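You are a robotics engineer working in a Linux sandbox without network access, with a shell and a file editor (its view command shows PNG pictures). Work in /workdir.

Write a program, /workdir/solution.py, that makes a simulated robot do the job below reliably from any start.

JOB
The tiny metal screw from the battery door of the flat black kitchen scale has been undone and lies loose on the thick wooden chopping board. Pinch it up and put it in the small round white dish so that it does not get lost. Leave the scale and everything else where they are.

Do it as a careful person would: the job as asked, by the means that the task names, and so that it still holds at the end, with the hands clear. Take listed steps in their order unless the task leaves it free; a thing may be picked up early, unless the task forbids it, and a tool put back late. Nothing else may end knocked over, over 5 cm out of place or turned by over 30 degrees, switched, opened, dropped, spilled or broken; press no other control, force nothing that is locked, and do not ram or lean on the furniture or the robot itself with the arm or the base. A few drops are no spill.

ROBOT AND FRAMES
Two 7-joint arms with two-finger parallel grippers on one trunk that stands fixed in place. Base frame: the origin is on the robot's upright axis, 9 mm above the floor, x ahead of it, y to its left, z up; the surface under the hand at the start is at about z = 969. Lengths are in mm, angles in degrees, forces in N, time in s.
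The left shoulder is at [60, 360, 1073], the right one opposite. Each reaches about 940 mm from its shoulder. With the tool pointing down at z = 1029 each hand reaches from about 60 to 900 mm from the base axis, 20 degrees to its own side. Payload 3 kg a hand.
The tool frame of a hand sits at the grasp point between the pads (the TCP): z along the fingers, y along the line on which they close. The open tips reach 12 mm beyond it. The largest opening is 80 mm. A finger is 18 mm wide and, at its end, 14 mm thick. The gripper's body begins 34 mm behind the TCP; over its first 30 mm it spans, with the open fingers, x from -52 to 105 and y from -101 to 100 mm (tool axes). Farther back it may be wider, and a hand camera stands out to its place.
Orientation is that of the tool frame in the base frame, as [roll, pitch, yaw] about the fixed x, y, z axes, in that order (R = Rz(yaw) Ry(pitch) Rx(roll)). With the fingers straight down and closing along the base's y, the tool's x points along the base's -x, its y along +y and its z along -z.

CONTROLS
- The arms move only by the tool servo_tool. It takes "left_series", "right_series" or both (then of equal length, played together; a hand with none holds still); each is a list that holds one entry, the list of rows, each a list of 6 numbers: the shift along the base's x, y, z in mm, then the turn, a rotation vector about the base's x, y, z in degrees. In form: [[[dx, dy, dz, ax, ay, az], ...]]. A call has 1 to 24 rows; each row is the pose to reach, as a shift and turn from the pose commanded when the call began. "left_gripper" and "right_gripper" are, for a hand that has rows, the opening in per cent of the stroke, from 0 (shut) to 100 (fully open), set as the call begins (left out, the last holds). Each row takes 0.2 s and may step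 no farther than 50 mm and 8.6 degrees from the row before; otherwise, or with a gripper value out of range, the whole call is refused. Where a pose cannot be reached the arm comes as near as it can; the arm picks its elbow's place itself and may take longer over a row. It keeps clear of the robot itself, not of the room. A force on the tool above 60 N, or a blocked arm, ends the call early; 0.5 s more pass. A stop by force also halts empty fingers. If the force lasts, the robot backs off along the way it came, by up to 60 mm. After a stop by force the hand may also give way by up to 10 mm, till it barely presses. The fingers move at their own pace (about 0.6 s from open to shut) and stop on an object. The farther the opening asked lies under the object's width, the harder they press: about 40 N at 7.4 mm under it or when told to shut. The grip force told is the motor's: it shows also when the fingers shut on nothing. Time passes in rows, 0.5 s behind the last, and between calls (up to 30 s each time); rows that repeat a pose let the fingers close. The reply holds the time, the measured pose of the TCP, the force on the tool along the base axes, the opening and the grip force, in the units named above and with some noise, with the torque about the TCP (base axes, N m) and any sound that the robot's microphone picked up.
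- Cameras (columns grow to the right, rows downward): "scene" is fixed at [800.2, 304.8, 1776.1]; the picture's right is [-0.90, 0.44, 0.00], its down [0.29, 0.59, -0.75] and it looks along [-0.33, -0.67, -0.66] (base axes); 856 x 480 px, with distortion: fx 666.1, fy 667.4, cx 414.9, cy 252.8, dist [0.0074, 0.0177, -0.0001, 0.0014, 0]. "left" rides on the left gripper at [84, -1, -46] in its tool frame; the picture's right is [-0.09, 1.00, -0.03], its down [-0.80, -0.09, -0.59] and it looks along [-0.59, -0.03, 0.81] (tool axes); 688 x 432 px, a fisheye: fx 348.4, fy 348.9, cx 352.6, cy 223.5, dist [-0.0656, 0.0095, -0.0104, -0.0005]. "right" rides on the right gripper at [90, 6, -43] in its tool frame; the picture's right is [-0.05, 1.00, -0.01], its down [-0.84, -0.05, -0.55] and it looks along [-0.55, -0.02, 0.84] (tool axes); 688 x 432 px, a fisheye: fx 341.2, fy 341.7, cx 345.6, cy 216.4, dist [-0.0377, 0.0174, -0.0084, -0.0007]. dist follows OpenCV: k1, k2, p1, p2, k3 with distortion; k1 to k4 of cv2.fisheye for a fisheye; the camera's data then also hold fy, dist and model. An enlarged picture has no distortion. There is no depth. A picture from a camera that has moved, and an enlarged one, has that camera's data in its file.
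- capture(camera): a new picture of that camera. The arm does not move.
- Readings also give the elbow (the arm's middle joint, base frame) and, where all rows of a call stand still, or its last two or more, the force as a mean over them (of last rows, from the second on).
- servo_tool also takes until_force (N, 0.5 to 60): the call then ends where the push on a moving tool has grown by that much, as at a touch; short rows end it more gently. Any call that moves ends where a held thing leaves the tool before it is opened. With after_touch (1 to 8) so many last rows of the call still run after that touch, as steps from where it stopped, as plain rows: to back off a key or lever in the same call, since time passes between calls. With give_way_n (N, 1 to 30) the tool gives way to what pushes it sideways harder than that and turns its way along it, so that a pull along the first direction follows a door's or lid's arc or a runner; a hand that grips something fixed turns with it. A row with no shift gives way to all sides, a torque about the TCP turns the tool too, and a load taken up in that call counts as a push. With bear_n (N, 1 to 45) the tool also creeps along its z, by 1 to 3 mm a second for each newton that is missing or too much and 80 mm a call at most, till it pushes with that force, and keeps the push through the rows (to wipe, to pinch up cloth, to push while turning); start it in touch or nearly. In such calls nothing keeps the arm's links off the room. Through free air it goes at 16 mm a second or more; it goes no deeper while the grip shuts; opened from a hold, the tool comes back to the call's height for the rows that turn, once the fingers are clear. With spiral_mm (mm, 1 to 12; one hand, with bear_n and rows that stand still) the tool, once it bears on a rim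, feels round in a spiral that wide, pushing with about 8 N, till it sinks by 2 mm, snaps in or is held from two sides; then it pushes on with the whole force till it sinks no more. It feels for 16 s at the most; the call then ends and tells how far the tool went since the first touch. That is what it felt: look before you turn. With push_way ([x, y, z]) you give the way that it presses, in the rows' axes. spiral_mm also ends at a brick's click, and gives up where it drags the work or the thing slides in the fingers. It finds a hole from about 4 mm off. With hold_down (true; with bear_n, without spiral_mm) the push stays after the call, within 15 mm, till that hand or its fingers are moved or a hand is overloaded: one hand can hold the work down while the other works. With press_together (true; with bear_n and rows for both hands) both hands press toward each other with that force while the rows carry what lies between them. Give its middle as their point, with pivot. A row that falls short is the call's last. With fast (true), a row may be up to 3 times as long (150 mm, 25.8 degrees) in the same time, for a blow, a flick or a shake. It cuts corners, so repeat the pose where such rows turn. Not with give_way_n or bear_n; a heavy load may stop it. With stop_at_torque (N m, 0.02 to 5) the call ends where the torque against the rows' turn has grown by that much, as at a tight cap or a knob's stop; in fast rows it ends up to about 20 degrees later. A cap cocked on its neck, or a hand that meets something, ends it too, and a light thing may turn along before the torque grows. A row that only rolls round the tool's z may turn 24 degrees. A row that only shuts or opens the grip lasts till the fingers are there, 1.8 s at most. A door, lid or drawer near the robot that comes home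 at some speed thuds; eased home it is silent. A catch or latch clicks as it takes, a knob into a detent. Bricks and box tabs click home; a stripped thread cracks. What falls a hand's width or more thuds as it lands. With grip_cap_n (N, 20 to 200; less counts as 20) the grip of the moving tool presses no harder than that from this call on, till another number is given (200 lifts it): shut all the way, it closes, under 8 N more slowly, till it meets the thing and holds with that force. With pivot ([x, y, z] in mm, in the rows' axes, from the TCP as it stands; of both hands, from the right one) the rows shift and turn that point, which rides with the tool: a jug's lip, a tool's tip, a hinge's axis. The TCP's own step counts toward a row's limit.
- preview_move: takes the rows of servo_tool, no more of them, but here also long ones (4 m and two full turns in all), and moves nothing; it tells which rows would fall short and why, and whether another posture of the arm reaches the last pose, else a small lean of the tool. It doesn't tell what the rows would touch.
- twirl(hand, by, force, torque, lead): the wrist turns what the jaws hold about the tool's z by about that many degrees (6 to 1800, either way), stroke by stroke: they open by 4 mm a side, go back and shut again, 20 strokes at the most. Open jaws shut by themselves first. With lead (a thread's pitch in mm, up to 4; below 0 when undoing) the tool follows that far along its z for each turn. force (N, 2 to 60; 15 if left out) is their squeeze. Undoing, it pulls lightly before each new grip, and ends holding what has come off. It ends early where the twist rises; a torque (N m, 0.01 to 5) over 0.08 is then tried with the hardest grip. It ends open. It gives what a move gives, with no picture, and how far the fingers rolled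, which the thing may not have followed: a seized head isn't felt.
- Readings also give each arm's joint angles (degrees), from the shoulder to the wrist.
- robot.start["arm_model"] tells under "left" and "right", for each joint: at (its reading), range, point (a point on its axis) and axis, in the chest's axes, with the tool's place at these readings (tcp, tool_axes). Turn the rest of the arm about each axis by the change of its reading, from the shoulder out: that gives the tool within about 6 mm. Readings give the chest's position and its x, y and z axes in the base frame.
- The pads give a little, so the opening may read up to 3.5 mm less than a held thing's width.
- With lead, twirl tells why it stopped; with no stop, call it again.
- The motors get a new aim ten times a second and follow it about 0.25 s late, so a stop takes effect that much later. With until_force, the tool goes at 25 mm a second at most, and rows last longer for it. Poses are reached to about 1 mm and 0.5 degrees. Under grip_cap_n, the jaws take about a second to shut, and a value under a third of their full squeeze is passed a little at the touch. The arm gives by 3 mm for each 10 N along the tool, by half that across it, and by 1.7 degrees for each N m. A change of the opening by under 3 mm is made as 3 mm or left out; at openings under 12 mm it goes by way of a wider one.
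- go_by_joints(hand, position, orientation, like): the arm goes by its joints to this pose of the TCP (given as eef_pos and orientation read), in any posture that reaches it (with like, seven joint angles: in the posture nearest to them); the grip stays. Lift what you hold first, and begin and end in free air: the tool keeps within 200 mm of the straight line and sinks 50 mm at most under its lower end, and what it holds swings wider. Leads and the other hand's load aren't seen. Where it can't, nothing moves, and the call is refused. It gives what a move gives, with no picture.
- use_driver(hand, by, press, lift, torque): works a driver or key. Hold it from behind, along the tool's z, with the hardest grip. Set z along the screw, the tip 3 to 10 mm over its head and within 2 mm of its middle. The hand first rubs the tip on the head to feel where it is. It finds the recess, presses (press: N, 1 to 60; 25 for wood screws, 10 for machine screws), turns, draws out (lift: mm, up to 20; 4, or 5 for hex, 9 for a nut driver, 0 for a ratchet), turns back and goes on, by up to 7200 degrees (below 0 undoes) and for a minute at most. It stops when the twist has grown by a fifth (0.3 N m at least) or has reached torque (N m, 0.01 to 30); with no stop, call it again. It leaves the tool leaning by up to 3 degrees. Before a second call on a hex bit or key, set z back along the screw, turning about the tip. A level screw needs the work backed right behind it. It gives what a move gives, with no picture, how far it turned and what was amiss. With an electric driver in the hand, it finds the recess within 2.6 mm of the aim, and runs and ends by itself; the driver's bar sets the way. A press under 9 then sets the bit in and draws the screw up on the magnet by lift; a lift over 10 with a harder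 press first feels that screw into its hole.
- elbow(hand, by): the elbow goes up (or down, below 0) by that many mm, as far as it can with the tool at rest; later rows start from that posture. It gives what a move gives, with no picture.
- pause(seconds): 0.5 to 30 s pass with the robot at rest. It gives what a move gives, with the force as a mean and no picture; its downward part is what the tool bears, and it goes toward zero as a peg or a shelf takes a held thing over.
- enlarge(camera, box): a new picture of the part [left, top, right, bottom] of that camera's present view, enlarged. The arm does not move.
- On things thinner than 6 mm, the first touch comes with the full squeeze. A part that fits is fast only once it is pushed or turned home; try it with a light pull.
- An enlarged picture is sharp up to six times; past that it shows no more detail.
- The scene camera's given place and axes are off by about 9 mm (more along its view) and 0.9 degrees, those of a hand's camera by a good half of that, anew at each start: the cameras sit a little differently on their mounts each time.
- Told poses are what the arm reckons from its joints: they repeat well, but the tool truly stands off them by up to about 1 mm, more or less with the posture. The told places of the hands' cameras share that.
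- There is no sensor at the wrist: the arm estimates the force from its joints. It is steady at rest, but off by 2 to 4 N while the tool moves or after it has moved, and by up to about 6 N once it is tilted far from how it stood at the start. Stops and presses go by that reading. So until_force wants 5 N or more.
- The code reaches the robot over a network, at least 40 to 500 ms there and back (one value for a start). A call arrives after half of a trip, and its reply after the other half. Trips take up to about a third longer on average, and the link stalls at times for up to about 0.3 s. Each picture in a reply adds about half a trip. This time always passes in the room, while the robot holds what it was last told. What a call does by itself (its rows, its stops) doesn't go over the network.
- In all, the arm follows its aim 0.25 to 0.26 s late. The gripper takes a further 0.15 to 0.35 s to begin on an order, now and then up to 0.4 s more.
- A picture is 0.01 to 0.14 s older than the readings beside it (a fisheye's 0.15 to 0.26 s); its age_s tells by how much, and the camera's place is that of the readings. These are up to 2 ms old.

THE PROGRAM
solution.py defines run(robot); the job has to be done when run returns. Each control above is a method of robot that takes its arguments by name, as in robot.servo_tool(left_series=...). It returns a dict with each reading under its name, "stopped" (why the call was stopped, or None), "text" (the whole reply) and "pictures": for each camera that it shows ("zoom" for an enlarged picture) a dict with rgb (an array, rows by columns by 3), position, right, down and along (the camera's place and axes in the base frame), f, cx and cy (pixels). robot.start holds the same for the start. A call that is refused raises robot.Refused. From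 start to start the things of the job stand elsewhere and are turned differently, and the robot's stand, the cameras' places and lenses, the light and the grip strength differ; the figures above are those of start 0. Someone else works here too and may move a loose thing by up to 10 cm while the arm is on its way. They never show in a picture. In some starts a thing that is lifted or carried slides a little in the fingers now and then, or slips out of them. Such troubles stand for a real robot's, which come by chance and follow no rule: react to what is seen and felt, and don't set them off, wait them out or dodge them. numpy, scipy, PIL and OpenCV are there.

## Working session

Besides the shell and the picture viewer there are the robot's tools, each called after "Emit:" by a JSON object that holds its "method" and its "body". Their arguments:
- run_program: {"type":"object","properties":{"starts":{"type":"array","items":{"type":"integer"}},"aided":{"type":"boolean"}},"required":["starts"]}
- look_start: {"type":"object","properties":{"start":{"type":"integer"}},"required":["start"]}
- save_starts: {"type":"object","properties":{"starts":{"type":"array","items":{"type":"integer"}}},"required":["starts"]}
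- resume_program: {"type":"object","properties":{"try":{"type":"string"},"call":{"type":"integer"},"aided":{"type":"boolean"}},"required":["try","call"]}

Start 0 reads:
clock: 0.0
left_eef_pos: [407.9, 47.1, 1372.1]
left_orientation: [-180.0, 0.0, 180.0]
left_wrist_force: [0.0, 0.0, 0.0]
left_ft_torque: [0.0, 0.0, 0.0]
left_opening: 79.9
left_grip_force: 0.1
left_joint angles: [30.7, -9.2, 9.7, 83.8, 1.6, 105.4, 40.7]
left_elbow: [78.1, 333.0, 1397.9]
right_eef_pos: [462.0, -467.9, 1342.8]
right_orientation: [-180.0, 0.0, 180.0]
right_wrist_force: [0.0, 0.0, 0.0]
right_ft_torque: [0.0, 0.0, 0.0]
right_opening: 79.9
right_grip_force: 0.1
right_joint angles: [-8.9, -20.7, -4.5, 99.9, -1.6, 100.7, -13.5]
right_elbow: [24.9, -361.0, 1397.9]
chest position: [-0.2, 0.2, 1073.1]
chest axes: [[1.0, 0.0001, 0.0], [-0.0001, 1.0, 0.0], [0.0, 0.0, 1.0]]
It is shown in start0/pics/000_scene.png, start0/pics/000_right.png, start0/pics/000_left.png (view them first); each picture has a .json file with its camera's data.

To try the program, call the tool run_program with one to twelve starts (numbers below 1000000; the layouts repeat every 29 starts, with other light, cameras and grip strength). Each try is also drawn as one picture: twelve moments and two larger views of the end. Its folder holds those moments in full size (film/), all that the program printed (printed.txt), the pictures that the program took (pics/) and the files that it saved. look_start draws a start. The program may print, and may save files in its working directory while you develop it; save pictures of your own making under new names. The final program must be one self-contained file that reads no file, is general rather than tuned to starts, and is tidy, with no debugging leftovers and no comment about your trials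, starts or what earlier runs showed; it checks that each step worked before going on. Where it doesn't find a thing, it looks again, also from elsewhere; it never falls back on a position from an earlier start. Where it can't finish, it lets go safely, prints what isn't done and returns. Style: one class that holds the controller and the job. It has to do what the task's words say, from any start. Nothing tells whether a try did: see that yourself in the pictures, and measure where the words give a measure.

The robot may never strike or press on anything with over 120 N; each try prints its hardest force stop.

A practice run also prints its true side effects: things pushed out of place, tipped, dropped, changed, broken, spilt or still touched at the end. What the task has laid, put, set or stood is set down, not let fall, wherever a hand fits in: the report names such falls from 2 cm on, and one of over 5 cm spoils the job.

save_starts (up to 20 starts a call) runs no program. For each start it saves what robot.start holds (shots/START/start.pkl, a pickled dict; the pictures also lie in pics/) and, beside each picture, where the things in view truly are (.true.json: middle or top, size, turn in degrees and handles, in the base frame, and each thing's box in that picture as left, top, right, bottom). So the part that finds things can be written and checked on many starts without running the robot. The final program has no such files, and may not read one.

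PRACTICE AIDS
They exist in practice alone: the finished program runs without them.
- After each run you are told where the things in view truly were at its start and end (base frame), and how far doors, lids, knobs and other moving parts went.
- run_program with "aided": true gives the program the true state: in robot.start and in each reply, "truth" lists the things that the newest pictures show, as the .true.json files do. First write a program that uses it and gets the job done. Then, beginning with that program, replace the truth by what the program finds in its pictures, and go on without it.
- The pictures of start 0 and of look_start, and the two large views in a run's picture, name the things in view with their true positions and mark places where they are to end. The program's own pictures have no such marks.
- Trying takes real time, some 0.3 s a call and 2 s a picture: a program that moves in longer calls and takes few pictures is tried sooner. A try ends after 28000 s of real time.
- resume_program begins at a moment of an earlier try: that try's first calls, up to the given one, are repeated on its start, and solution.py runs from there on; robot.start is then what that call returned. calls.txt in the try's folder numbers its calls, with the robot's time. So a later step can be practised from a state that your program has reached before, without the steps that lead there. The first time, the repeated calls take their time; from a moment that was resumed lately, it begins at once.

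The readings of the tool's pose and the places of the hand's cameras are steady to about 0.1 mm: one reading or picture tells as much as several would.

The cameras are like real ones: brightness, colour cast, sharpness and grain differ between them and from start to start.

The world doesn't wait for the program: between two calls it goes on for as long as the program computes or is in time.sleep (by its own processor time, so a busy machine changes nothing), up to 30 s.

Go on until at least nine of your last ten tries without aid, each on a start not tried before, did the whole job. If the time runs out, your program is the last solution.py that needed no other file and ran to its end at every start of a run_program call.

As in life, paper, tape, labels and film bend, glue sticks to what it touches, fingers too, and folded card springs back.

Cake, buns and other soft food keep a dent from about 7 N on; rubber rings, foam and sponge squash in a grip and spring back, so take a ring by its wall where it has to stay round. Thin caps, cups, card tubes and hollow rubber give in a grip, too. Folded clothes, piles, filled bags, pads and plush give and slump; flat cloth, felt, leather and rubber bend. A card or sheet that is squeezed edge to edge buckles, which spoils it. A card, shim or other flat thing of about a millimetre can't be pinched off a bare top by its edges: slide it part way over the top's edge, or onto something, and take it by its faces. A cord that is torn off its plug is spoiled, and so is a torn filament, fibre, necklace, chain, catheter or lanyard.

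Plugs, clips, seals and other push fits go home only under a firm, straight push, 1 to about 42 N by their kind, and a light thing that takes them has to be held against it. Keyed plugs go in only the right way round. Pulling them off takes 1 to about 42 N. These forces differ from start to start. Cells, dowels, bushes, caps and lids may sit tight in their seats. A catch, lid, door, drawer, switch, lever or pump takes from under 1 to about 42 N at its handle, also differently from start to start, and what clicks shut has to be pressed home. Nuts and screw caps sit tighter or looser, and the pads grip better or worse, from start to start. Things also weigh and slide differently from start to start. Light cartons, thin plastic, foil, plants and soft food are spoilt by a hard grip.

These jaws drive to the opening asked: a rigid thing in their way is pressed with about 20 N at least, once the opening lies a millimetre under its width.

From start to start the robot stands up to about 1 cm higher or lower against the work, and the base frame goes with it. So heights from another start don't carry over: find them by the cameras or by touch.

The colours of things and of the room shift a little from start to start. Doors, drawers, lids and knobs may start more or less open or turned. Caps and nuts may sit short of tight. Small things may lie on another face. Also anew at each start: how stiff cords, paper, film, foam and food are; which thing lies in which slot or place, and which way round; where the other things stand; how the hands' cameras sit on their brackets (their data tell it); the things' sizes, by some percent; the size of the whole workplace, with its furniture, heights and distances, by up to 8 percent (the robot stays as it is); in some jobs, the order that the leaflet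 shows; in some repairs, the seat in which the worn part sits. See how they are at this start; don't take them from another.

```bash
cd /workdir && ls -laR . | head -50 && cat start0/pics/*.json && nproc && python3 -V
```

```text
.:
total 16
drwxr-xr-x  4 agent agent 4096 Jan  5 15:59 .
drwxr-xr-x 22 root  root  4096 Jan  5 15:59 ..
drwxr-xr-x  2 agent agent 4096 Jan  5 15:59 pics
drwxr-xr-x  3 agent agent 4096 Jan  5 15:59 start0

./pics:
total 8
drwxr-xr-x 2 agent agent 4096 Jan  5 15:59 .
drwxr-xr-x 4 agent agent 4096 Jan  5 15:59 ..

./start0:
total 12
drwxr-xr-x 3 agent agent 4096 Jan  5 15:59 .
drwxr-xr-x 4 agent agent 4096 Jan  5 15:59 ..
drwxr-xr-x 2 agent agent 4096 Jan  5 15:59 pics

./start0/pics:
total 1532
drwxr-xr-x 2 agent agent   4096 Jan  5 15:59 .
drwxr-xr-x 3 agent agent   4096 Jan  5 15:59 ..
-rw-r--r-- 1 agent agent    273 Jan  1  1970 000_left.json
-rw-r--r-- 1 agent agent 442586 Jan  1  1970 000_left.png
-rw-r--r-- 1 agent agent    276 Jan  1  1970 000_right.json
-rw-r--r-- 1 agent agent 438803 Jan  1  1970 000_right.png
-rw-r--r-- 1 agent agent    273 Jan  1  1970 000_scene.json
-rw-r--r-- 1 agent agent 657713 Jan  1  1970 000_scene.png
{"position": [323.5, 46.1, 1417.0], "right": [0.0866, 0.9959, 0.0286], "down": [0.8021, -0.0867, 0.5909], "along": [0.591, -0.0282, -0.8062], "f": 348.4, "cx": 352.6, "cy": 223.5, "fy": 348.9, "dist": [-0.0656, 0.0095, -0.0104, -0.0005], "model": "fisheye", "age_s": 0.216}{"position": [372.1, -462.5, 1386.4], "right": [0.0484, 0.9988, 0.0126], "down": [0.8354, -0.0474, 0.5475], "along": [0.5475, -0.0159, -0.8367], "f": 341.2, "cx": 345.6, "cy": 216.4, "fy": 341.7, "dist": [-0.0377, 0.0174, -0.0084, -0.0007], "model": "fisheye", "age_s": 0.186}{"position": [800.2, 304.8, 1776.1], "right": [-0.8968, 0.4424, 0.0], "down":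 [0.2916, 0.5911, -0.752], "along": [-0.3327, -0.6744, -0.6592], "f": 666.1, "cx": 414.9, "cy": 252.8, "fy": 667.4, "dist": [0.0074, 0.0177, -0.0001, 0.0014, 0], "model": "radial", "age_s": 0.111}2
Python 3.13.15
```

View /workdir/start0/pics/000_scene.png

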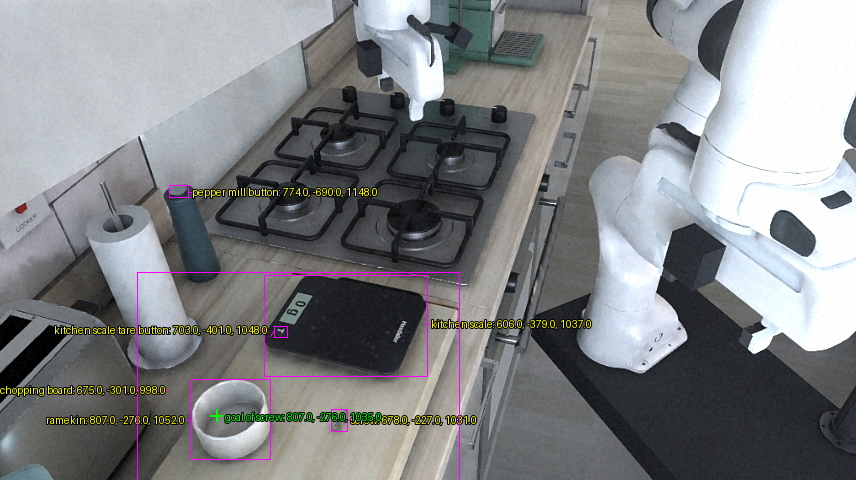

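View /workdir/start0/pics/000_right.png

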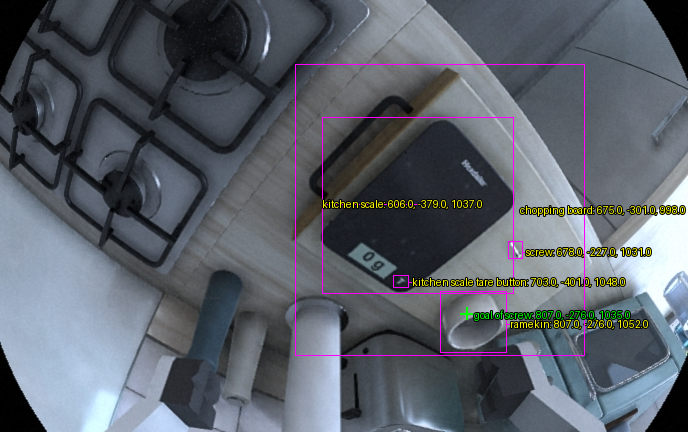

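View /workdir/start0/pics/000_left.png

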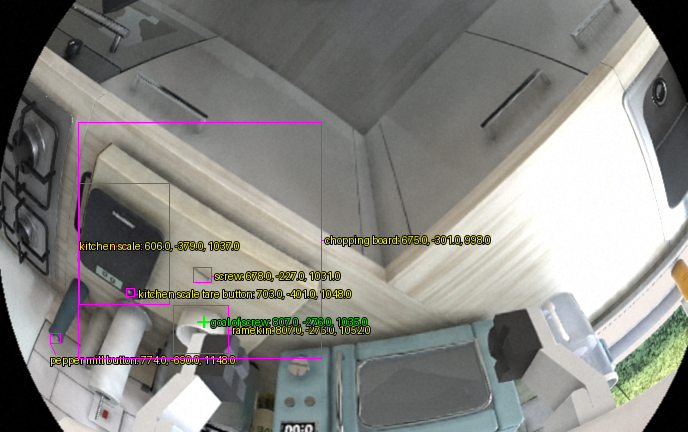

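Emit:
{"method": "save_starts", "body": {"starts": [0,1,2,3,4,5,6,7,8,9,10,11,12,13,14,15,16,17,18,19]}}

```text
shots/0: start.pkl, pics/000_scene.true.json, pics/000_right.true.json, pics/000_left.true.json
shots/1: start.pkl, pics/000_scene.true.json, pics/000_right.true.json, pics/000_left.true.json
shots/2: start.pkl, pics/000_scene.true.json, pics/000_right.true.json, pics/000_left.true.json
shots/3: start.pkl, pics/000_scene.true.json, pics/000_right.true.json, pics/000_left.true.json
shots/4: start.pkl, pics/000_scene.true.json, pics/000_right.true.json, pics/000_left.true.json
shots/5: start.pkl, pics/000_scene.true.json, pics/000_right.true.json, pics/000_left.true.json
shots/6: start.pkl, pics/000_scene.true.json, pics/000_right.true.json, pics/000_left.true.json
shots/7: start.pkl, pics/000_scene.true.json, pics/000_right.true.json, pics/000_left.true.json
shots/8: start.pkl, pics/000_scene.true.json, pics/000_right.true.json, pics/000_left.true.json
shots/9: start.pkl, pics/000_scene.true.json, pics/000_right.true.json, pics/000_left.true.json
shots/10: start.pkl, pics/000_scene.true.json, pics/000_right.true.json, pics/000_left.true.json
shots/11: start.pkl, pics/000_scene.true.json, pics/000_right.true.json, pics/000_left.true.json
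shots/12: start.pkl, pics/000_scene.true.json, pics/000_right.true.json, pics/000_left.true.json
shots/13: start.pkl, pics/000_scene.true.json, pics/000_right.true.json, pics/000_left.true.json
shots/14: start.pkl, pics/000_scene.true.json, pics/000_right.true.json, pics/000_left.true.json
shots/15: start.pkl, pics/000_scene.true.json, pics/000_right.true.json, pics/000_left.true.json
shots/16: start.pkl, pics/000_scene.true.json, pics/000_right.true.json, pics/000_left.true.json
shots/17: start.pkl, pics/000_scene.true.json, pics/000_right.true.json, pics/000_left.true.json
shots/18: start.pkl, pics/000_scene.true.json, pics/000_right.true.json, pics/000_left.true.json
shots/19: start.pkl, pics/000_scene.true.json, pics/000_right.true.json, pics/000_left.true.json
```

```bash
cd /workdir && ls shots/0 shots/0/pics; cat shots/0/pics/000_scene.true.json; echo; cat shots/0/pics/000_right.true.json; python3 -c "
import pickle
d=pickle.load(open('shots/0/start.pkl','rb'))
for k,v in d.items():
    if k=='pictures':
        for c,p in v.items():
            print(c,{a:(b if a!='rgb' else (b.shape,b.dtype)) for a,b in p.items()})
    else: print(k,repr(v))
"; pip list 2>/dev/null; free -g
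```

```text
shots/0:
pics
start.pkl

shots/0/pics:
000_left.json
000_left.png
000_left.true.json
000_right.json
000_right.png
000_right.true.json
000_scene.json
000_scene.png
000_scene.true.json
{"time_s": 0.0, "things": [{"name": "screw", "centre": [678.0, -227.0, 1031.0], "size": [7.0, 34.0, 9.0], "yaw": -50.0, "tilt": 2, "foot_top_z": [1027.0, 1036.0], "box": [331, 409, 347, 431]}, {"name": "ramekin", "centre": [807.0, -276.0, 1052.0], "size": [95.0, 92.0, 48.0], "yaw": -38.0, "tilt": 0, "foot_top_z": [1028.0, 1076.0], "box": [191, 379, 270, 459]}, {"name": "kitchen scale", "centre": [606.0, -379.0, 1037.0], "size": [161.0, 215.0, 19.0], "yaw": 46.0, "tilt": 0, "foot_top_z": [1028.0, 1047.0], "box": [264, 275, 427, 376]}, {"name": "kitchen scale tare button", "centre": [703.0, -401.0, 1048.0], "handles": [[703.0, -401.0, 1050.0]], "moves": "slides", "axis": [0.0, 0.0, -1.0], "now": -0.0, "shut_open": [0.0, 2.0], "box": [274, 326, 287, 337]}, {"name": "pepper mill button", "centre": [774.0, -690.0, 1148.0], "handles": [[774.0, -690.0, 1151.0]], "moves": "slides", "axis": [0.0, 0.0, -1.0], "now": -0.0, "shut_open": [0.0, 2.0], "box": [169, 185, 188, 197]}, {"name": "chopping board", "centre": [675.0, -301.0, 998.0], "size": [469.0, 290.0, 59.0], "yaw": -134.0, "tilt": 0, "foot_top_z": [969.0, 1028.0], "handles": [[518.0, -462.0, 1005.0]], "box": [137, 272, 459, 506]}]}
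{"time_s": 0.0, "things": [{"name": "screw", "centre": [678.0, -227.0, 1031.0], "size": [7.0, 34.0, 9.0], "yaw": -50.0, "tilt": 2, "foot_top_z": [1027.0, 1036.0], "box": [508, 241, 522, 258]}, {"name": "ramekin", "centre": [807.0, -276.0, 1052.0], "size": [95.0, 92.0, 48.0], "yaw": -38.0, "tilt": 0, "foot_top_z": [1028.0, 1076.0], "box": [440, 291, 506, 352]}, {"name": "kitchen scale", "centre": [606.0, -379.0, 1037.0], "size": [161.0, 215.0, 19.0], "yaw": 46.0, "tilt": 0, "foot_top_z": [1028.0, 1047.0], "box": [322, 117, 513, 293]}, {"name": "kitchen scale tare button", "centre": [703.0, -401.0, 1048.0], "handles": [[703.0, -401.0, 1050.0]], "moves": "slides", "axis": [0.0, 0.0, -1.0], "now": -0.0, "shut_open": [0.0, 2.0], "box": [393, 275, 408, 287]}, {"name": "pepper mill button", "centre": [774.0, -690.0, 1148.0], "handles": [[774.0, -690.0, 1151.0]], "moves": "slides", "axis": [0.0, 0.0, -1.0], "now": -0.0, "shut_open": [0.0, 2.0]}, {"name": "chopping board", "centre": [675.0, -301.0, 998.0], "size": [469.0, 290.0, 59.0], "yaw": -134.0, "tilt": 0, "foot_top_z": [969.0, 1028.0], "handles": [[518.0, -462.0, 1005.0]], "box": [295, 64, 584, 355]}]}stopped None
text 'clock: 0.0\nleft_eef_pos: [407.9, 47.1, 1372.1]\nleft_orientation: [-180.0, 0.0, 180.0]\nleft_wrist_force: [0.0, 0.0, 0.0]\nleft_ft_torque: [0.0, 0.0, 0.0]\nleft_opening: 79.9\nleft_grip_force: 0.1\nleft_joint angles: [30.7, -9.2, 9.7, 83.8, 1.6, 105.4, 40.7]\nleft_elbow: [78.1, 333.0, 1397.9]\nright_eef_pos: [462.0, -467.9, 1342.8]\nright_orientation: [-180.0, 0.0, 180.0]\nright_wrist_force: [0.0, 0.0, 0.0]\nright_ft_torque: [0.0, 0.0, 0.0]\nright_opening: 79.9\nright_grip_force: 0.1\nright_joint angles: [-8.9, -20.7, -4.5, 99.9, -1.6, 100.7, -13.5]\nright_elbow: [24.9, -361.0, 1397.9]\nchest position: [-0.2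, 0.2, 1073.1]\nchest axes: [[1.0, 0.0001, 0.0], [-0.0001, 1.0, 0.0], [0.0, 0.0, 1.0]]'
clock 0.0
left_eef_pos [407.9, 47.1, 1372.1]
left_orientation [-180.0, 0.0, 180.0]
left_wrist_force [0.0, 0.0, 0.0]
left_ft_torque [0.0, 0.0, 0.0]
left_opening 79.9
left_grip_force 0.1
left_joint angles [30.7, -9.2, 9.7, 83.8, 1.6, 105.4, 40.7]
left_elbow [78.1, 333.0, 1397.9]
right_eef_pos [462.0, -467.9, 1342.8]
right_orientation [-180.0, 0.0, 180.0]
right_wrist_force [0.0, 0.0, 0.0]
right_ft_torque [0.0, 0.0, 0.0]
right_opening 79.9
right_grip_force 0.1
right_joint angles [-8.9, -20.7, -4.5, 99.9, -1.6, 100.7, -13.5]
right_elbow [24.9, -361.0, 1397.9]
chest position [-0.2, 0.2, 1073.1]
chest axes [[1.0, 0.0001, 0.0], [-0.0001, 1.0, 0.0], [0.0, 0.0, 1.0]]
scene {'position': array([ 800.2,  304.8, 1776.1]), 'right': array([-0.8968,  0.4424,  0.    ]), 'down': array([ 0.2916,  0.5911, -0.752 ]), 'along': array([-0.3327, -0.6744, -0.6592]), 'f': 666.1, 'cx': 414.9, 'cy': 252.8, 'fy': 667.4, 'dist': array([ 0.0074,  0.0177, -0.0001,  0.0014,  0.    ]), 'model': 'radial', 'age_s': 0.111, 'rgb': ((480, 856, 3), dtype('uint8'))}
right {'position': array([ 372.1, -462.5, 1386.4]), 'right': array([0.0484, 0.9988, 0.0126]), 'down': array([ 0.8354, -0.0474,  0.5475]), 'along': array([ 0.5475, -0.0159, -0.8367]), 'f': 341.2, 'cx': 345.6, 'cy': 216.4, 'fy': 341.7, 'dist': array([-0.0377,  0.0174, -0.0084, -0.0007]), 'model': 'fisheye', 'age_s': 0.186, 'rgb': ((432, 688, 3), dtype('uint8'))}
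left {'position': array([ 323.5,   46.1, 1417. ]), 'right': array([0.0866, 0.9959, 0.0286]), 'down': array([ 0.8021, -0.0867,  0.5909]), 'along': array([ 0.591 , -0.0282, -0.8062]), 'f': 348.4, 'cx': 352.6, 'cy': 223.5, 'fy': 348.9, 'dist': array([-0.0656,  0.0095, -0.0104, -0.0005]), 'model': 'fisheye', 'age_s': 0.216, 'rgb': ((432, 688, 3), dtype('uint8'))}
arm_model {'left': {'at': [30.69, -9.24, 9.66, 83.75, 1.59, 105.38, 40.67], 'range': [[-164.0, 164.0], [-99.0, 99.0], [-164.0, 164.0], [6.0, 174.0], [-164.0, 164.0], [-33.0, 179.0], [-209.0, 119.0]], 'point': [[60.0, 360.0, 0.0], [60.0, 360.0, 0.0], [16.4, 385.9, 311.9], [78.3, 333.0, 325.0], [341.2, 104.2, 506.2], [341.2, 104.2, 506.2], [407.9, 47.0, 399.1]], 'axis': [[0.0, 0.0, -1.0], [0.5104, 0.8599, 0.0], [0.1381, -0.082, -0.987], [0.6457, 0.7632, 0.027], [-0.7316, 0.6283, -0.2648], [0.6515, 0.7587, 0.0003], [0.0002, -0.0005, 1.0]], 'slides': [False, False, False, False, False, False, False], 'tcp': [407.9, 47.0, 299.1], 'tool_axes': [[-1.0, -0.0003, 0.0002], [-0.0003, 1.0, 0.0005], [-0.0002, 0.0005, -1.0]]}, 'right': {'at': [-8.94, -20.66, -4.52, 99.92, -1.63, 100.68, -13.46], 'range': [[-164.0, 164.0], [-99.0, 99.0], [-164.0, 164.0], [6.0, 174.0], [-164.0, 164.0], [-33.0, 179.0], [-209.0, 119.0]], 'point': [[60.0, -360.0, 0.0], [60.0, -360.0, 0.0], [-50.1, -342.7, 295.7], [24.9, -361.1, 324.7], [376.5, -447.6, 476.9], [376.5, -447.6, 476.9], [462.0, -468.2, 369.8]], 'axis': [[0.0, 0.0, 1.0], [0.1553, 0.9879, 0.0], [-0.3485, 0.0548, 0.9357], [0.2277, 0.9733, 0.0278], [0.9557, -0.2288, 0.1852], [0.2329, 0.9725, -0.0002], [-0.0002, -0.0002, -1.0]], 'slides': [False, False, False, False, False, False, False], 'tcp': [462.0, -468.2, 269.8], 'tool_axes': [[-1.0, 0.0002, 0.0002], [0.0002, 1.0, -0.0001], [-0.0002, -0.0002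, -1.0]]}}
               total        used        free      shared  buff/cache   available
Mem:               3           0           3           0           0           3
Swap:              0           0           0
```

```bash
cd /workdir && python3 -c "
import pickle,json,glob
for s in range(20):
    d=pickle.load(open(f'shots/{s}/start.pkl','rb'))
    print('---',s,d['left_eef_pos'],d['right_eef_pos'],d['left_orientation'],d['right_orientation'],d['chest position'], d['pictures']['scene']['position'])
    th={}
    for c in ['scene','left','right']:
        for t in json.load(open(f'shots/{s}/pics/000_{c}.true.json'))['things']:
            th.setdefault(t['name'],[t,[]])
            if 'box' in t: th[t['name']][1].append(c)
    for n,(t,cs) in th.items():
        if 'size' in t: print('   ',n,t['centre'],t.get('size'),t.get('yaw'),t.get('tilt'),t.get('foot_top_z'),cs)
"; python3 -c "
import cv2,scipy,numpy; print(cv2.__version__,scipy.__version__,numpy.__version__)"; ls $(python3 -c "import site;print(site.getsitepackages()[0])"); which gcc g++ cc
```

```text
--- 0 [407.9, 47.1, 1372.1] [462.0, -467.9, 1342.8] [-180.0, 0.0, 180.0] [-180.0, 0.0, 180.0] [-0.2, 0.2, 1073.1] [ 800.2  304.8 1776.1]
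    screw [678.0, -227.0, 1031.0] [7.0, 34.0, 9.0] -50.0 2 [1027.0, 1036.0] ['scene', 'left', 'right']
    ramekin [807.0, -276.0, 1052.0] [95.0, 92.0, 48.0] -38.0 0 [1028.0, 1076.0] ['scene', 'left', 'right']
    kitchen scale [606.0, -379.0, 1037.0] [161.0, 215.0, 19.0] 46.0 0 [1028.0, 1047.0] ['scene', 'left', 'right']
    chopping board [675.0, -301.0, 998.0] [469.0, 290.0, 59.0] -134.0 0 [969.0, 1028.0] ['scene', 'left', 'right']
--- 1 [593.7, 113.2, 1225.3] [465.9, -282.1, 1203.8] [-180.0, 0.0, -180.0] [-180.0, 0.0, 180.0] [-0.0, -0.0, 1072.9] [ 908.   202.6 1724.4]
    screw [717.0, -156.0, 928.0] [7.0, 31.0, 8.0] -84.0 2 [924.0, 932.0] ['scene', 'left']
    ramekin [857.0, -194.0, 946.0] [85.0, 83.0, 44.0] 3.0 0 [925.0, 968.0] ['scene', 'left', 'right']
    kitchen scale [649.0, -323.0, 933.0] [145.0, 193.0, 17.0] 41.0 0 [925.0, 942.0] ['scene', 'left', 'right']
    chopping board [717.0, -258.0, 898.0] [422.0, 261.0, 53.0] -139.0 0 [871.0, 925.0] ['scene', 'left', 'right']
--- 2 [484.9, 21.8, 1189.5] [434.7, -348.6, 1259.1] [-180.0, 0.0, -180.0] [-180.0, 0.0, 179.9] [-0.1, -0.0, 1072.9] [ 866.9  147.8 1701.1]
    screw [621.0, -253.0, 899.0] [6.0, 30.0, 7.0] 40.0 2 [895.0, 904.0] ['scene', 'left']
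    ramekin [784.0, -238.0, 917.0] [81.0, 79.0, 42.0] 107.0 0 [896.0, 938.0] ['scene', 'left', 'right']
    kitchen scale [576.0, -373.0, 904.0] [139.0, 185.0, 17.0] 49.0 0 [896.0, 913.0] ['scene', 'left', 'right']
    chopping board [631.0, -302.0, 871.0] [403.0, 249.0, 51.0] -131.0 0 [845.0, 896.0] ['scene', 'left', 'right']
--- 3 [385.6, 541.7, 1376.8] [409.9, 12.2, 1337.5] [180.0, 0.0, 180.0] [179.9, 0.0, -180.0] [-0.0, -0.1, 1073.0] [  50.1  784.7 1681.3]
    screw [349.0, 289.0, 1038.0] [7.0, 34.0, 9.0] -58.0 2 [1033.0, 1043.0] ['scene', 'left', 'right']
    ramekin [482.0, 297.0, 1058.0] [94.0, 92.0, 48.0] 48.0 0 [1034.0, 1082.0] ['scene', 'left', 'right']
    speaker [422.0, 792.0, 1283.0] [100.0, 100.0, 40.0] -40.0 0 [1263.0, 1303.0] ['left']
    speaker stand [457.0, 775.0, 1323.0] [213.0, 117.0, 146.0] -40.0 0 [1250.0, 1396.0] ['scene', 'left']
    kitchen scale [420.0, 113.0, 1044.0] [160.0, 213.0, 19.0] 90.0 0 [1034.0, 1053.0] ['scene', 'left', 'right']
    microwave [456.0, 775.0, 1113.0] [486.0, 342.0, 275.0] -40.0 0 [975.0, 1250.0] ['scene', 'left', 'right']
    chopping board [415.0, 216.0, 1005.0] [465.0, 288.0, 59.0] -90.0 0 [975.0, 1034.0] ['scene', 'left', 'right']
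    lid [783.0, 589.0, 1277.0] [32.0, 32.0, 17.0] -98.0 0 [1269.0, 1286.0] ['left', 'right']
    electric pepper mill [717.0, -34.0, 1063.0] [64.0, 64.0, 176.0] -89.0 0 [975.0, 1151.0] ['scene', 'left', 'right']
--- 4 [275.1, 399.6, 1388.5] [409.4, 22.9, 1348.6] [180.0, 0.0, 180.0] [180.0, 0.1, 180.0] [-0.0, -0.0, 1072.9] [ 563.4 -459.9 1596.8]
    screw [576.0, 331.0, 1028.0] [7.0, 34.0, 9.0] 128.0 2 [1024.0, 1033.0] ['scene', 'right']
    ramekin [683.0, 337.0, 1049.0] [94.0, 92.0, 48.0] -73.0 0 [1025.0, 1073.0] ['scene', 'left', 'right']
    kitchen scale [645.0, 143.0, 1034.0] [161.0, 214.0, 19.0] 86.0 0 [1025.0, 1044.0] ['scene', 'left', 'right']
--- 5 [409.9, 25.8, 1347.0] [402.4, -359.3, 1378.6] [-180.0, 0.0, -180.0] [180.0, 0.0, -180.0] [0.2, -0.2, 1073.0] [ 705.6  358.6 1808.1]
    screw [776.0, -179.0, 1034.0] [7.0, 34.0, 9.0] 96.0 2 [1029.0, 1039.0] ['scene']
    ramekin [839.0, -255.0, 1054.0] [94.0, 91.0, 48.0] 20.0 0 [1030.0, 1078.0] ['scene', 'left', 'right']
    kitchen scale [692.0, -327.0, 1040.0] [159.0, 213.0, 19.0] 42.0 0 [1030.0, 1050.0] ['scene', 'left', 'right']
--- 6 [507.3, 105.2, 1194.7] [456.7, -423.1, 1178.5] [180.0, 0.0, 179.9] [-180.0, -0.1, -180.0] [-0.2, 0.1, 1073.0] [ 814.7  287.9 1623.3]
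    screw [679.0, -153.0, 909.0] [6.0, 30.0, 7.0] -174.0 2 [905.0, 914.0] ['scene', 'left', 'right']
    ramekin [759.0, -216.0, 927.0] [82.0, 81.0, 42.0] -155.0 0 [906.0, 948.0] ['scene', 'left', 'right']
    kitchen scale [619.0, -309.0, 915.0] [141.0, 187.0, 17.0] 52.0 0 [906.0, 923.0] ['scene', 'left', 'right']
    chopping board [672.0, -235.0, 880.0] [409.0, 253.0, 52.0] -128.0 0 [855.0, 906.0] ['scene', 'left', 'right']
--- 7 [387.8, 457.5, 1275.0] [522.6, 11.9, 1220.1] [-180.0, 0.0, 180.0] [-180.0, 0.0, 180.0] [-0.2, 0.0, 1073.0] [  30.3  630.2 1489.9]
    screw [571.0, 255.0, 927.0] [7.0, 30.0, 8.0] 142.0 2 [922.0, 931.0] ['scene', 'right']
    ramekin [742.0, 314.0, 945.0] [84.0, 82.0, 43.0] 76.0 0 [923.0, 966.0] ['scene', 'left', 'right']
    kitchen scale [660.0, 119.0, 932.0] [143.0, 190.0, 17.0] 91.0 0 [923.0, 941.0] ['scene', 'left', 'right']
    chopping board [653.0, 211.0, 897.0] [415.0, 257.0, 52.0] -89.0 0 [871.0, 923.0] ['scene', 'left', 'right']
--- 8 [463.6, 140.3, 1286.8] [550.3, -345.3, 1277.2] [180.0, -0.1, 179.9] [-179.7, -0.2, 179.6] [-0.1, -0.0, 1073.2] [ 954.   522.4 2102.4]
    screw [750.0, -99.0, 1008.0] [7.0, 33.0, 8.0] -139.0 2 [1004.0, 1013.0] ['scene', 'left', 'right']
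    ramekin [839.0, -68.0, 1028.0] [92.0, 90.0, 47.0] 120.0 0 [1005.0, 1052.0] ['scene', 'left', 'right']
    kitchen scale [716.0, -269.0, 1014.0] [157.0, 209.0, 19.0] 50.0 0 [1005.0, 1024.0] ['scene', 'left', 'right']
    chopping board [778.0, -188.0, 976.0] [456.0, 282.0, 58.0] -130.0 0 [947.0, 1005.0] ['scene', 'left', 'right']
--- 9 [441.0, 506.9, 1269.2] [482.5, 48.9, 1208.3] [-179.9, 0.0, -180.0] [179.9, -0.1, 179.9] [-0.0, -0.0, 1073.0] [ 802.8 -313.6 1479.2]
    screw [605.0, 263.0, 934.0] [7.0, 31.0, 8.0] -118.0 2 [930.0, 939.0] ['scene', 'left', 'right']
    ramekin [649.0, 369.0, 953.0] [86.0, 84.0, 44.0] -104.0 0 [931.0, 975.0] ['scene', 'left', 'right']
    kitchen scale [667.0, 91.0, 939.0] [146.0, 195.0, 18.0] 84.0 0 [931.0, 948.0] ['scene', 'left', 'right']
    chopping board [673.0, 185.0, 904.0] [425.0, 263.0, 54.0] -96.0 0 [877.0, 931.0] ['scene', 'left', 'right']
    speaker [758.0, 768.0, 1158.0] [92.0, 92.0, 37.0] -44.0 0 [1140.0, 1177.0] ['scene', 'left']
--- 10 [484.4, 30.9, 1280.9] [426.6, -390.4, 1270.7] [-180.0, 0.0, 180.0] [179.9, 0.1, 179.9] [0.2, -0.1, 1073.0] [ 899.    80.  1641.4]
    screw [611.0, -286.0, 920.0] [7.0, 30.0, 8.0] 57.0 2 [916.0, 924.0] ['scene', 'left']
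    ramekin [678.0, -196.0, 938.0] [83.0, 81.0, 42.0] 126.0 0 [917.0, 959.0] ['scene', 'left', 'right']
    kitchen scale [577.0, -444.0, 925.0] [141.0, 188.0, 17.0] 50.0 0 [917.0, 933.0] ['scene', 'left', 'right']
    chopping board [631.0, -370.0, 891.0] [411.0, 254.0, 52.0] -130.0 0 [865.0, 917.0] ['scene', 'left', 'right']
--- 11 [560.0, 16.2, 1258.1] [417.3, -319.4, 1258.3] [180.0, 0.0, -180.0] [-180.0, 0.0, 179.9] [-0.0, -0.0, 1073.0] [ 821.8  176.9 1660.4]
    screw [648.0, -255.0, 917.0] [6.0, 30.0, 8.0] 16.0 2 [912.0, 921.0] ['scene', 'left']
    ramekin [734.0, -170.0, 934.0] [83.0, 81.0, 42.0] -31.0 0 [913.0, 956.0] ['scene', 'left', 'right']
    kitchen scale [597.0, -386.0, 922.0] [141.0, 188.0, 17.0] 40.0 0 [913.0, 930.0] ['scene', 'left', 'right']
--- 12 [477.8, 84.4, 1311.4] [514.5, -429.5, 1370.3] [180.0, 0.0, 180.0] [-180.0, 0.0, 180.0] [-0.0, 0.1, 1072.9] [ 763.2  393.7 1766.7]
    screw [682.0, -227.0, 1051.0] [7.0, 34.0, 9.0] 114.0 2 [1046.0, 1056.0] ['scene', 'left', 'right']
    ramekin [812.0, -173.0, 1072.0] [95.0, 93.0, 49.0] -71.0 0 [1048.0, 1096.0] ['scene', 'left', 'right']
    kitchen scale [608.0, -399.0, 1057.0] [161.0, 215.0, 19.0] 48.0 0 [1048.0, 1067.0] ['scene', 'left', 'right']
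    chopping board [674.0, -319.0, 1018.0] [469.0, 290.0, 59.0] -132.0 0 [988.0, 1048.0] ['scene', 'left', 'right']
    kitchen roll [881.0, -466.0, 1118.0] [86.0, 84.0, 242.0] -108.0 0 [997.0, 1239.0] ['scene', 'left', 'right']
--- 13 [339.0, 482.0, 1298.3] [481.2, 59.2, 1287.1] [-180.0, 0.0, 180.0] [-180.0, 0.0, 179.9] [0.0, -0.1, 1073.0] [ 387.8  754.4 1757.5]
    screw [561.0, 331.0, 1016.0] [7.0, 33.0, 8.0] 164.0 2 [1011.0, 1021.0] ['scene', 'left', 'right']
    ramekin [714.0, 341.0, 1036.0] [92.0, 89.0, 47.0] -64.0 0 [1012.0, 1059.0] ['scene', 'left', 'right']
    kitchen scale [650.0, 167.0, 1022.0] [156.0, 208.0, 19.0] 91.0 0 [1012.0, 1031.0] ['scene', 'left', 'right']
    chopping board [643.0, 268.0, 984.0] [454.0, 281.0, 57.0] -89.0 0 [955.0, 1012.0] ['scene', 'left', 'right']
--- 14 [375.2, 435.5, 1337.6] [410.6, -6.7, 1351.7] [-180.0, 0.0, -180.0] [-180.0, 0.0, 180.0] [-0.0, -0.1, 1073.0] [ 591.8  740.6 1719.3]
    screw [628.0, 243.0, 1000.0] [7.0, 33.0, 8.0] 99.0 2 [995.0, 1004.0] ['scene']
    ramekin [679.0, 347.0, 1019.0] [92.0, 90.0, 47.0] -76.0 0 [996.0, 1043.0] ['scene', 'left', 'right']
--- 15 [408.4, -41.8, 1328.2] [393.7, -403.7, 1366.9] [-180.0, 0.0, 180.0] [-180.0, 0.0, 180.0] [-0.1, 0.0, 1073.2] [ 791.  267. 1703.]
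    screw [601.0, -379.0, 1043.0] [7.0, 34.0, 9.0] 23.0 2 [1038.0, 1047.0] ['scene', 'left', 'right']
    ramekin [712.0, -327.0, 1063.0] [95.0, 92.0, 48.0] 56.0 0 [1039.0, 1087.0] ['scene', 'left', 'right']
    kitchen scale [520.0, -502.0, 1048.0] [161.0, 215.0, 19.0] 39.0 0 [1039.0, 1058.0] ['scene', 'left', 'right']
    chopping board [597.0, -432.0, 1009.0] [469.0, 290.0, 59.0] -141.0 0 [980.0, 1039.0] ['scene', 'left', 'right']
--- 16 [355.4, 509.5, 1314.7] [405.3, 66.3, 1288.4] [180.0, 0.0, 180.0] [-180.0, 0.0, -180.0] [-0.1, 0.1, 1073.1] [ 296.5  758.8 1751.2]
    screw [646.0, 408.0, 1028.0] [7.0, 34.0, 9.0] 176.0 2 [1023.0, 1033.0] ['scene', 'left', 'right']
    ramekin [749.0, 414.0, 1048.0] [94.0, 92.0, 48.0] 104.0 0 [1024.0, 1072.0] ['scene', 'left', 'right']
    kitchen scale [711.0, 218.0, 1034.0] [160.0, 213.0, 19.0] 88.0 0 [1024.0, 1043.0] ['scene', 'left', 'right']
--- 17 [484.9, 18.5, 1312.9] [458.1, -473.2, 1320.1] [180.0, 0.0, -180.0] [180.0, 0.0, 180.0] [-0.1, 0.2, 1072.8] [ 849.8  560.2 1916. ]
    screw [656.0, -256.0, 985.0] [7.0, 33.0, 8.0] 113.0 2 [981.0, 990.0] ['scene', 'left', 'right']
    ramekin [802.0, -247.0, 1005.0] [90.0, 88.0, 46.0] -145.0 0 [982.0, 1028.0] ['scene', 'left', 'right']
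    kitchen scale [600.0, -386.0, 991.0] [154.0, 205.0, 18.0] 43.0 0 [982.0, 1000.0] ['scene', 'left', 'right']
--- 18 [559.8, 9.3, 1254.6] [385.2, -346.6, 1210.2] [-180.0, 0.1, 180.0] [-180.0, 0.0, -179.9] [0.1, 0.2, 1072.8] [ 768.2  164.9 1661.6]
    screw [585.0, -193.0, 927.0] [7.0, 31.0, 8.0] 96.0 2 [923.0, 932.0] ['scene', 'left', 'right']
    ramekin [653.0, -215.0, 946.0] [84.0, 82.0, 43.0] 91.0 0 [924.0, 967.0] ['scene', 'left', 'right']
    kitchen scale [567.0, -328.0, 933.0] [144.0, 192.0, 17.0] 57.0 0 [924.0, 941.0] ['scene', 'left', 'right']
    chopping board [614.0, -247.0, 898.0] [418.0, 259.0, 53.0] -123.0 0 [871.0, 924.0] ['scene', 'left', 'right']
--- 19 [592.0, 82.0, 1251.3] [514.9, -398.0, 1227.0] [180.0, 0.0, 180.0] [180.0, 0.0, 180.0] [-0.0, 0.2, 1073.0] [ 825.5  174.5 1688.4]
    screw [662.0, -152.0, 930.0] [7.0, 31.0, 8.0] -91.0 2 [925.0, 934.0] ['scene', 'left', 'right']
    ramekin [675.0, -85.0, 948.0] [85.0, 83.0, 43.0] 70.0 0 [926.0, 970.0] ['scene', 'left', 'right']
    kitchen scale [614.0, -331.0, 935.0] [144.0, 192.0, 17.0] 53.0 0 [926.0, 944.0] ['scene', 'left', 'right']
    chopping board [666.0, -253.0, 900.0] [419.0, 260.0, 53.0] -127.0 0 [873.0, 926.0] ['scene', 'left', 'right']
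    electric pepper mill [801.0, -579.0, 953.0] [58.0, 58.0, 159.0] -148.0 0 [873.0, 1032.0] ['scene', 'left', 'right']
4.12.0 1.16.1 2.3.5
OpenGL
PIL
__pycache__
absl
absl_py-2.2.2.dist-info
etils
etils-1.12.0.dist-info
fsspec
fsspec-2024.12.0.dist-info
glfw
glfw-2.10.0.dist-info
importlib_resources
importlib_resources-6.4.4.dist-info
mujoco
mujoco-3.10.0.dist-info
mujoco.libs
numpy
numpy-2.3.5.dist-info
numpy.libs
pillow-12.3.0.dist-info
pillow.libs
pyopengl-3.1.10.dist-info
scipy
scipy-1.16.1.dist-info
scipy.libs
typing_extensions-4.15.0.dist-info
typing_extensions.py
zipp
zipp-3.21.0.dist-infowhich: no gcc in (/usr/local/sbin:/usr/local/bin:/usr/sbin:/usr/bin:/sbin:/bin)
which: no g++ in (/usr/local/sbin:/usr/local/bin:/usr/sbin:/usr/bin:/sbin:/bin)
which: no cc in (/usr/local/sbin:/usr/local/bin:/usr/sbin:/usr/bin:/sbin:/bin)
```

```bash
cd /workdir && mkdir -p v && python3 -c "
import pickle,cv2,numpy as np
for g in range(0,20,4):
    rows=[]
    for s in range(g,g+4):
        d=pickle.load(open(f'shots/{s}/start.pkl','rb'))
        ims=[cv2.resize(d['pictures'][c]['rgb'],None,fx=400/d['pictures'][c]['rgb'].shape[0],fy=400/d['pictures'][c]['rgb'].shape[0],interpolation=cv2.INTER_AREA) for c in ['scene','left','right']]
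        r=np.hstack(ims).copy(); cv2.putText(r,str(s),(5,25),0,1,(255,255,0),2)
        rows.append(r)
    cv2.imwrite(f'v/m{g}.png',np.vstack(rows)[...,::-1])
"
```

```text
(no output)
```

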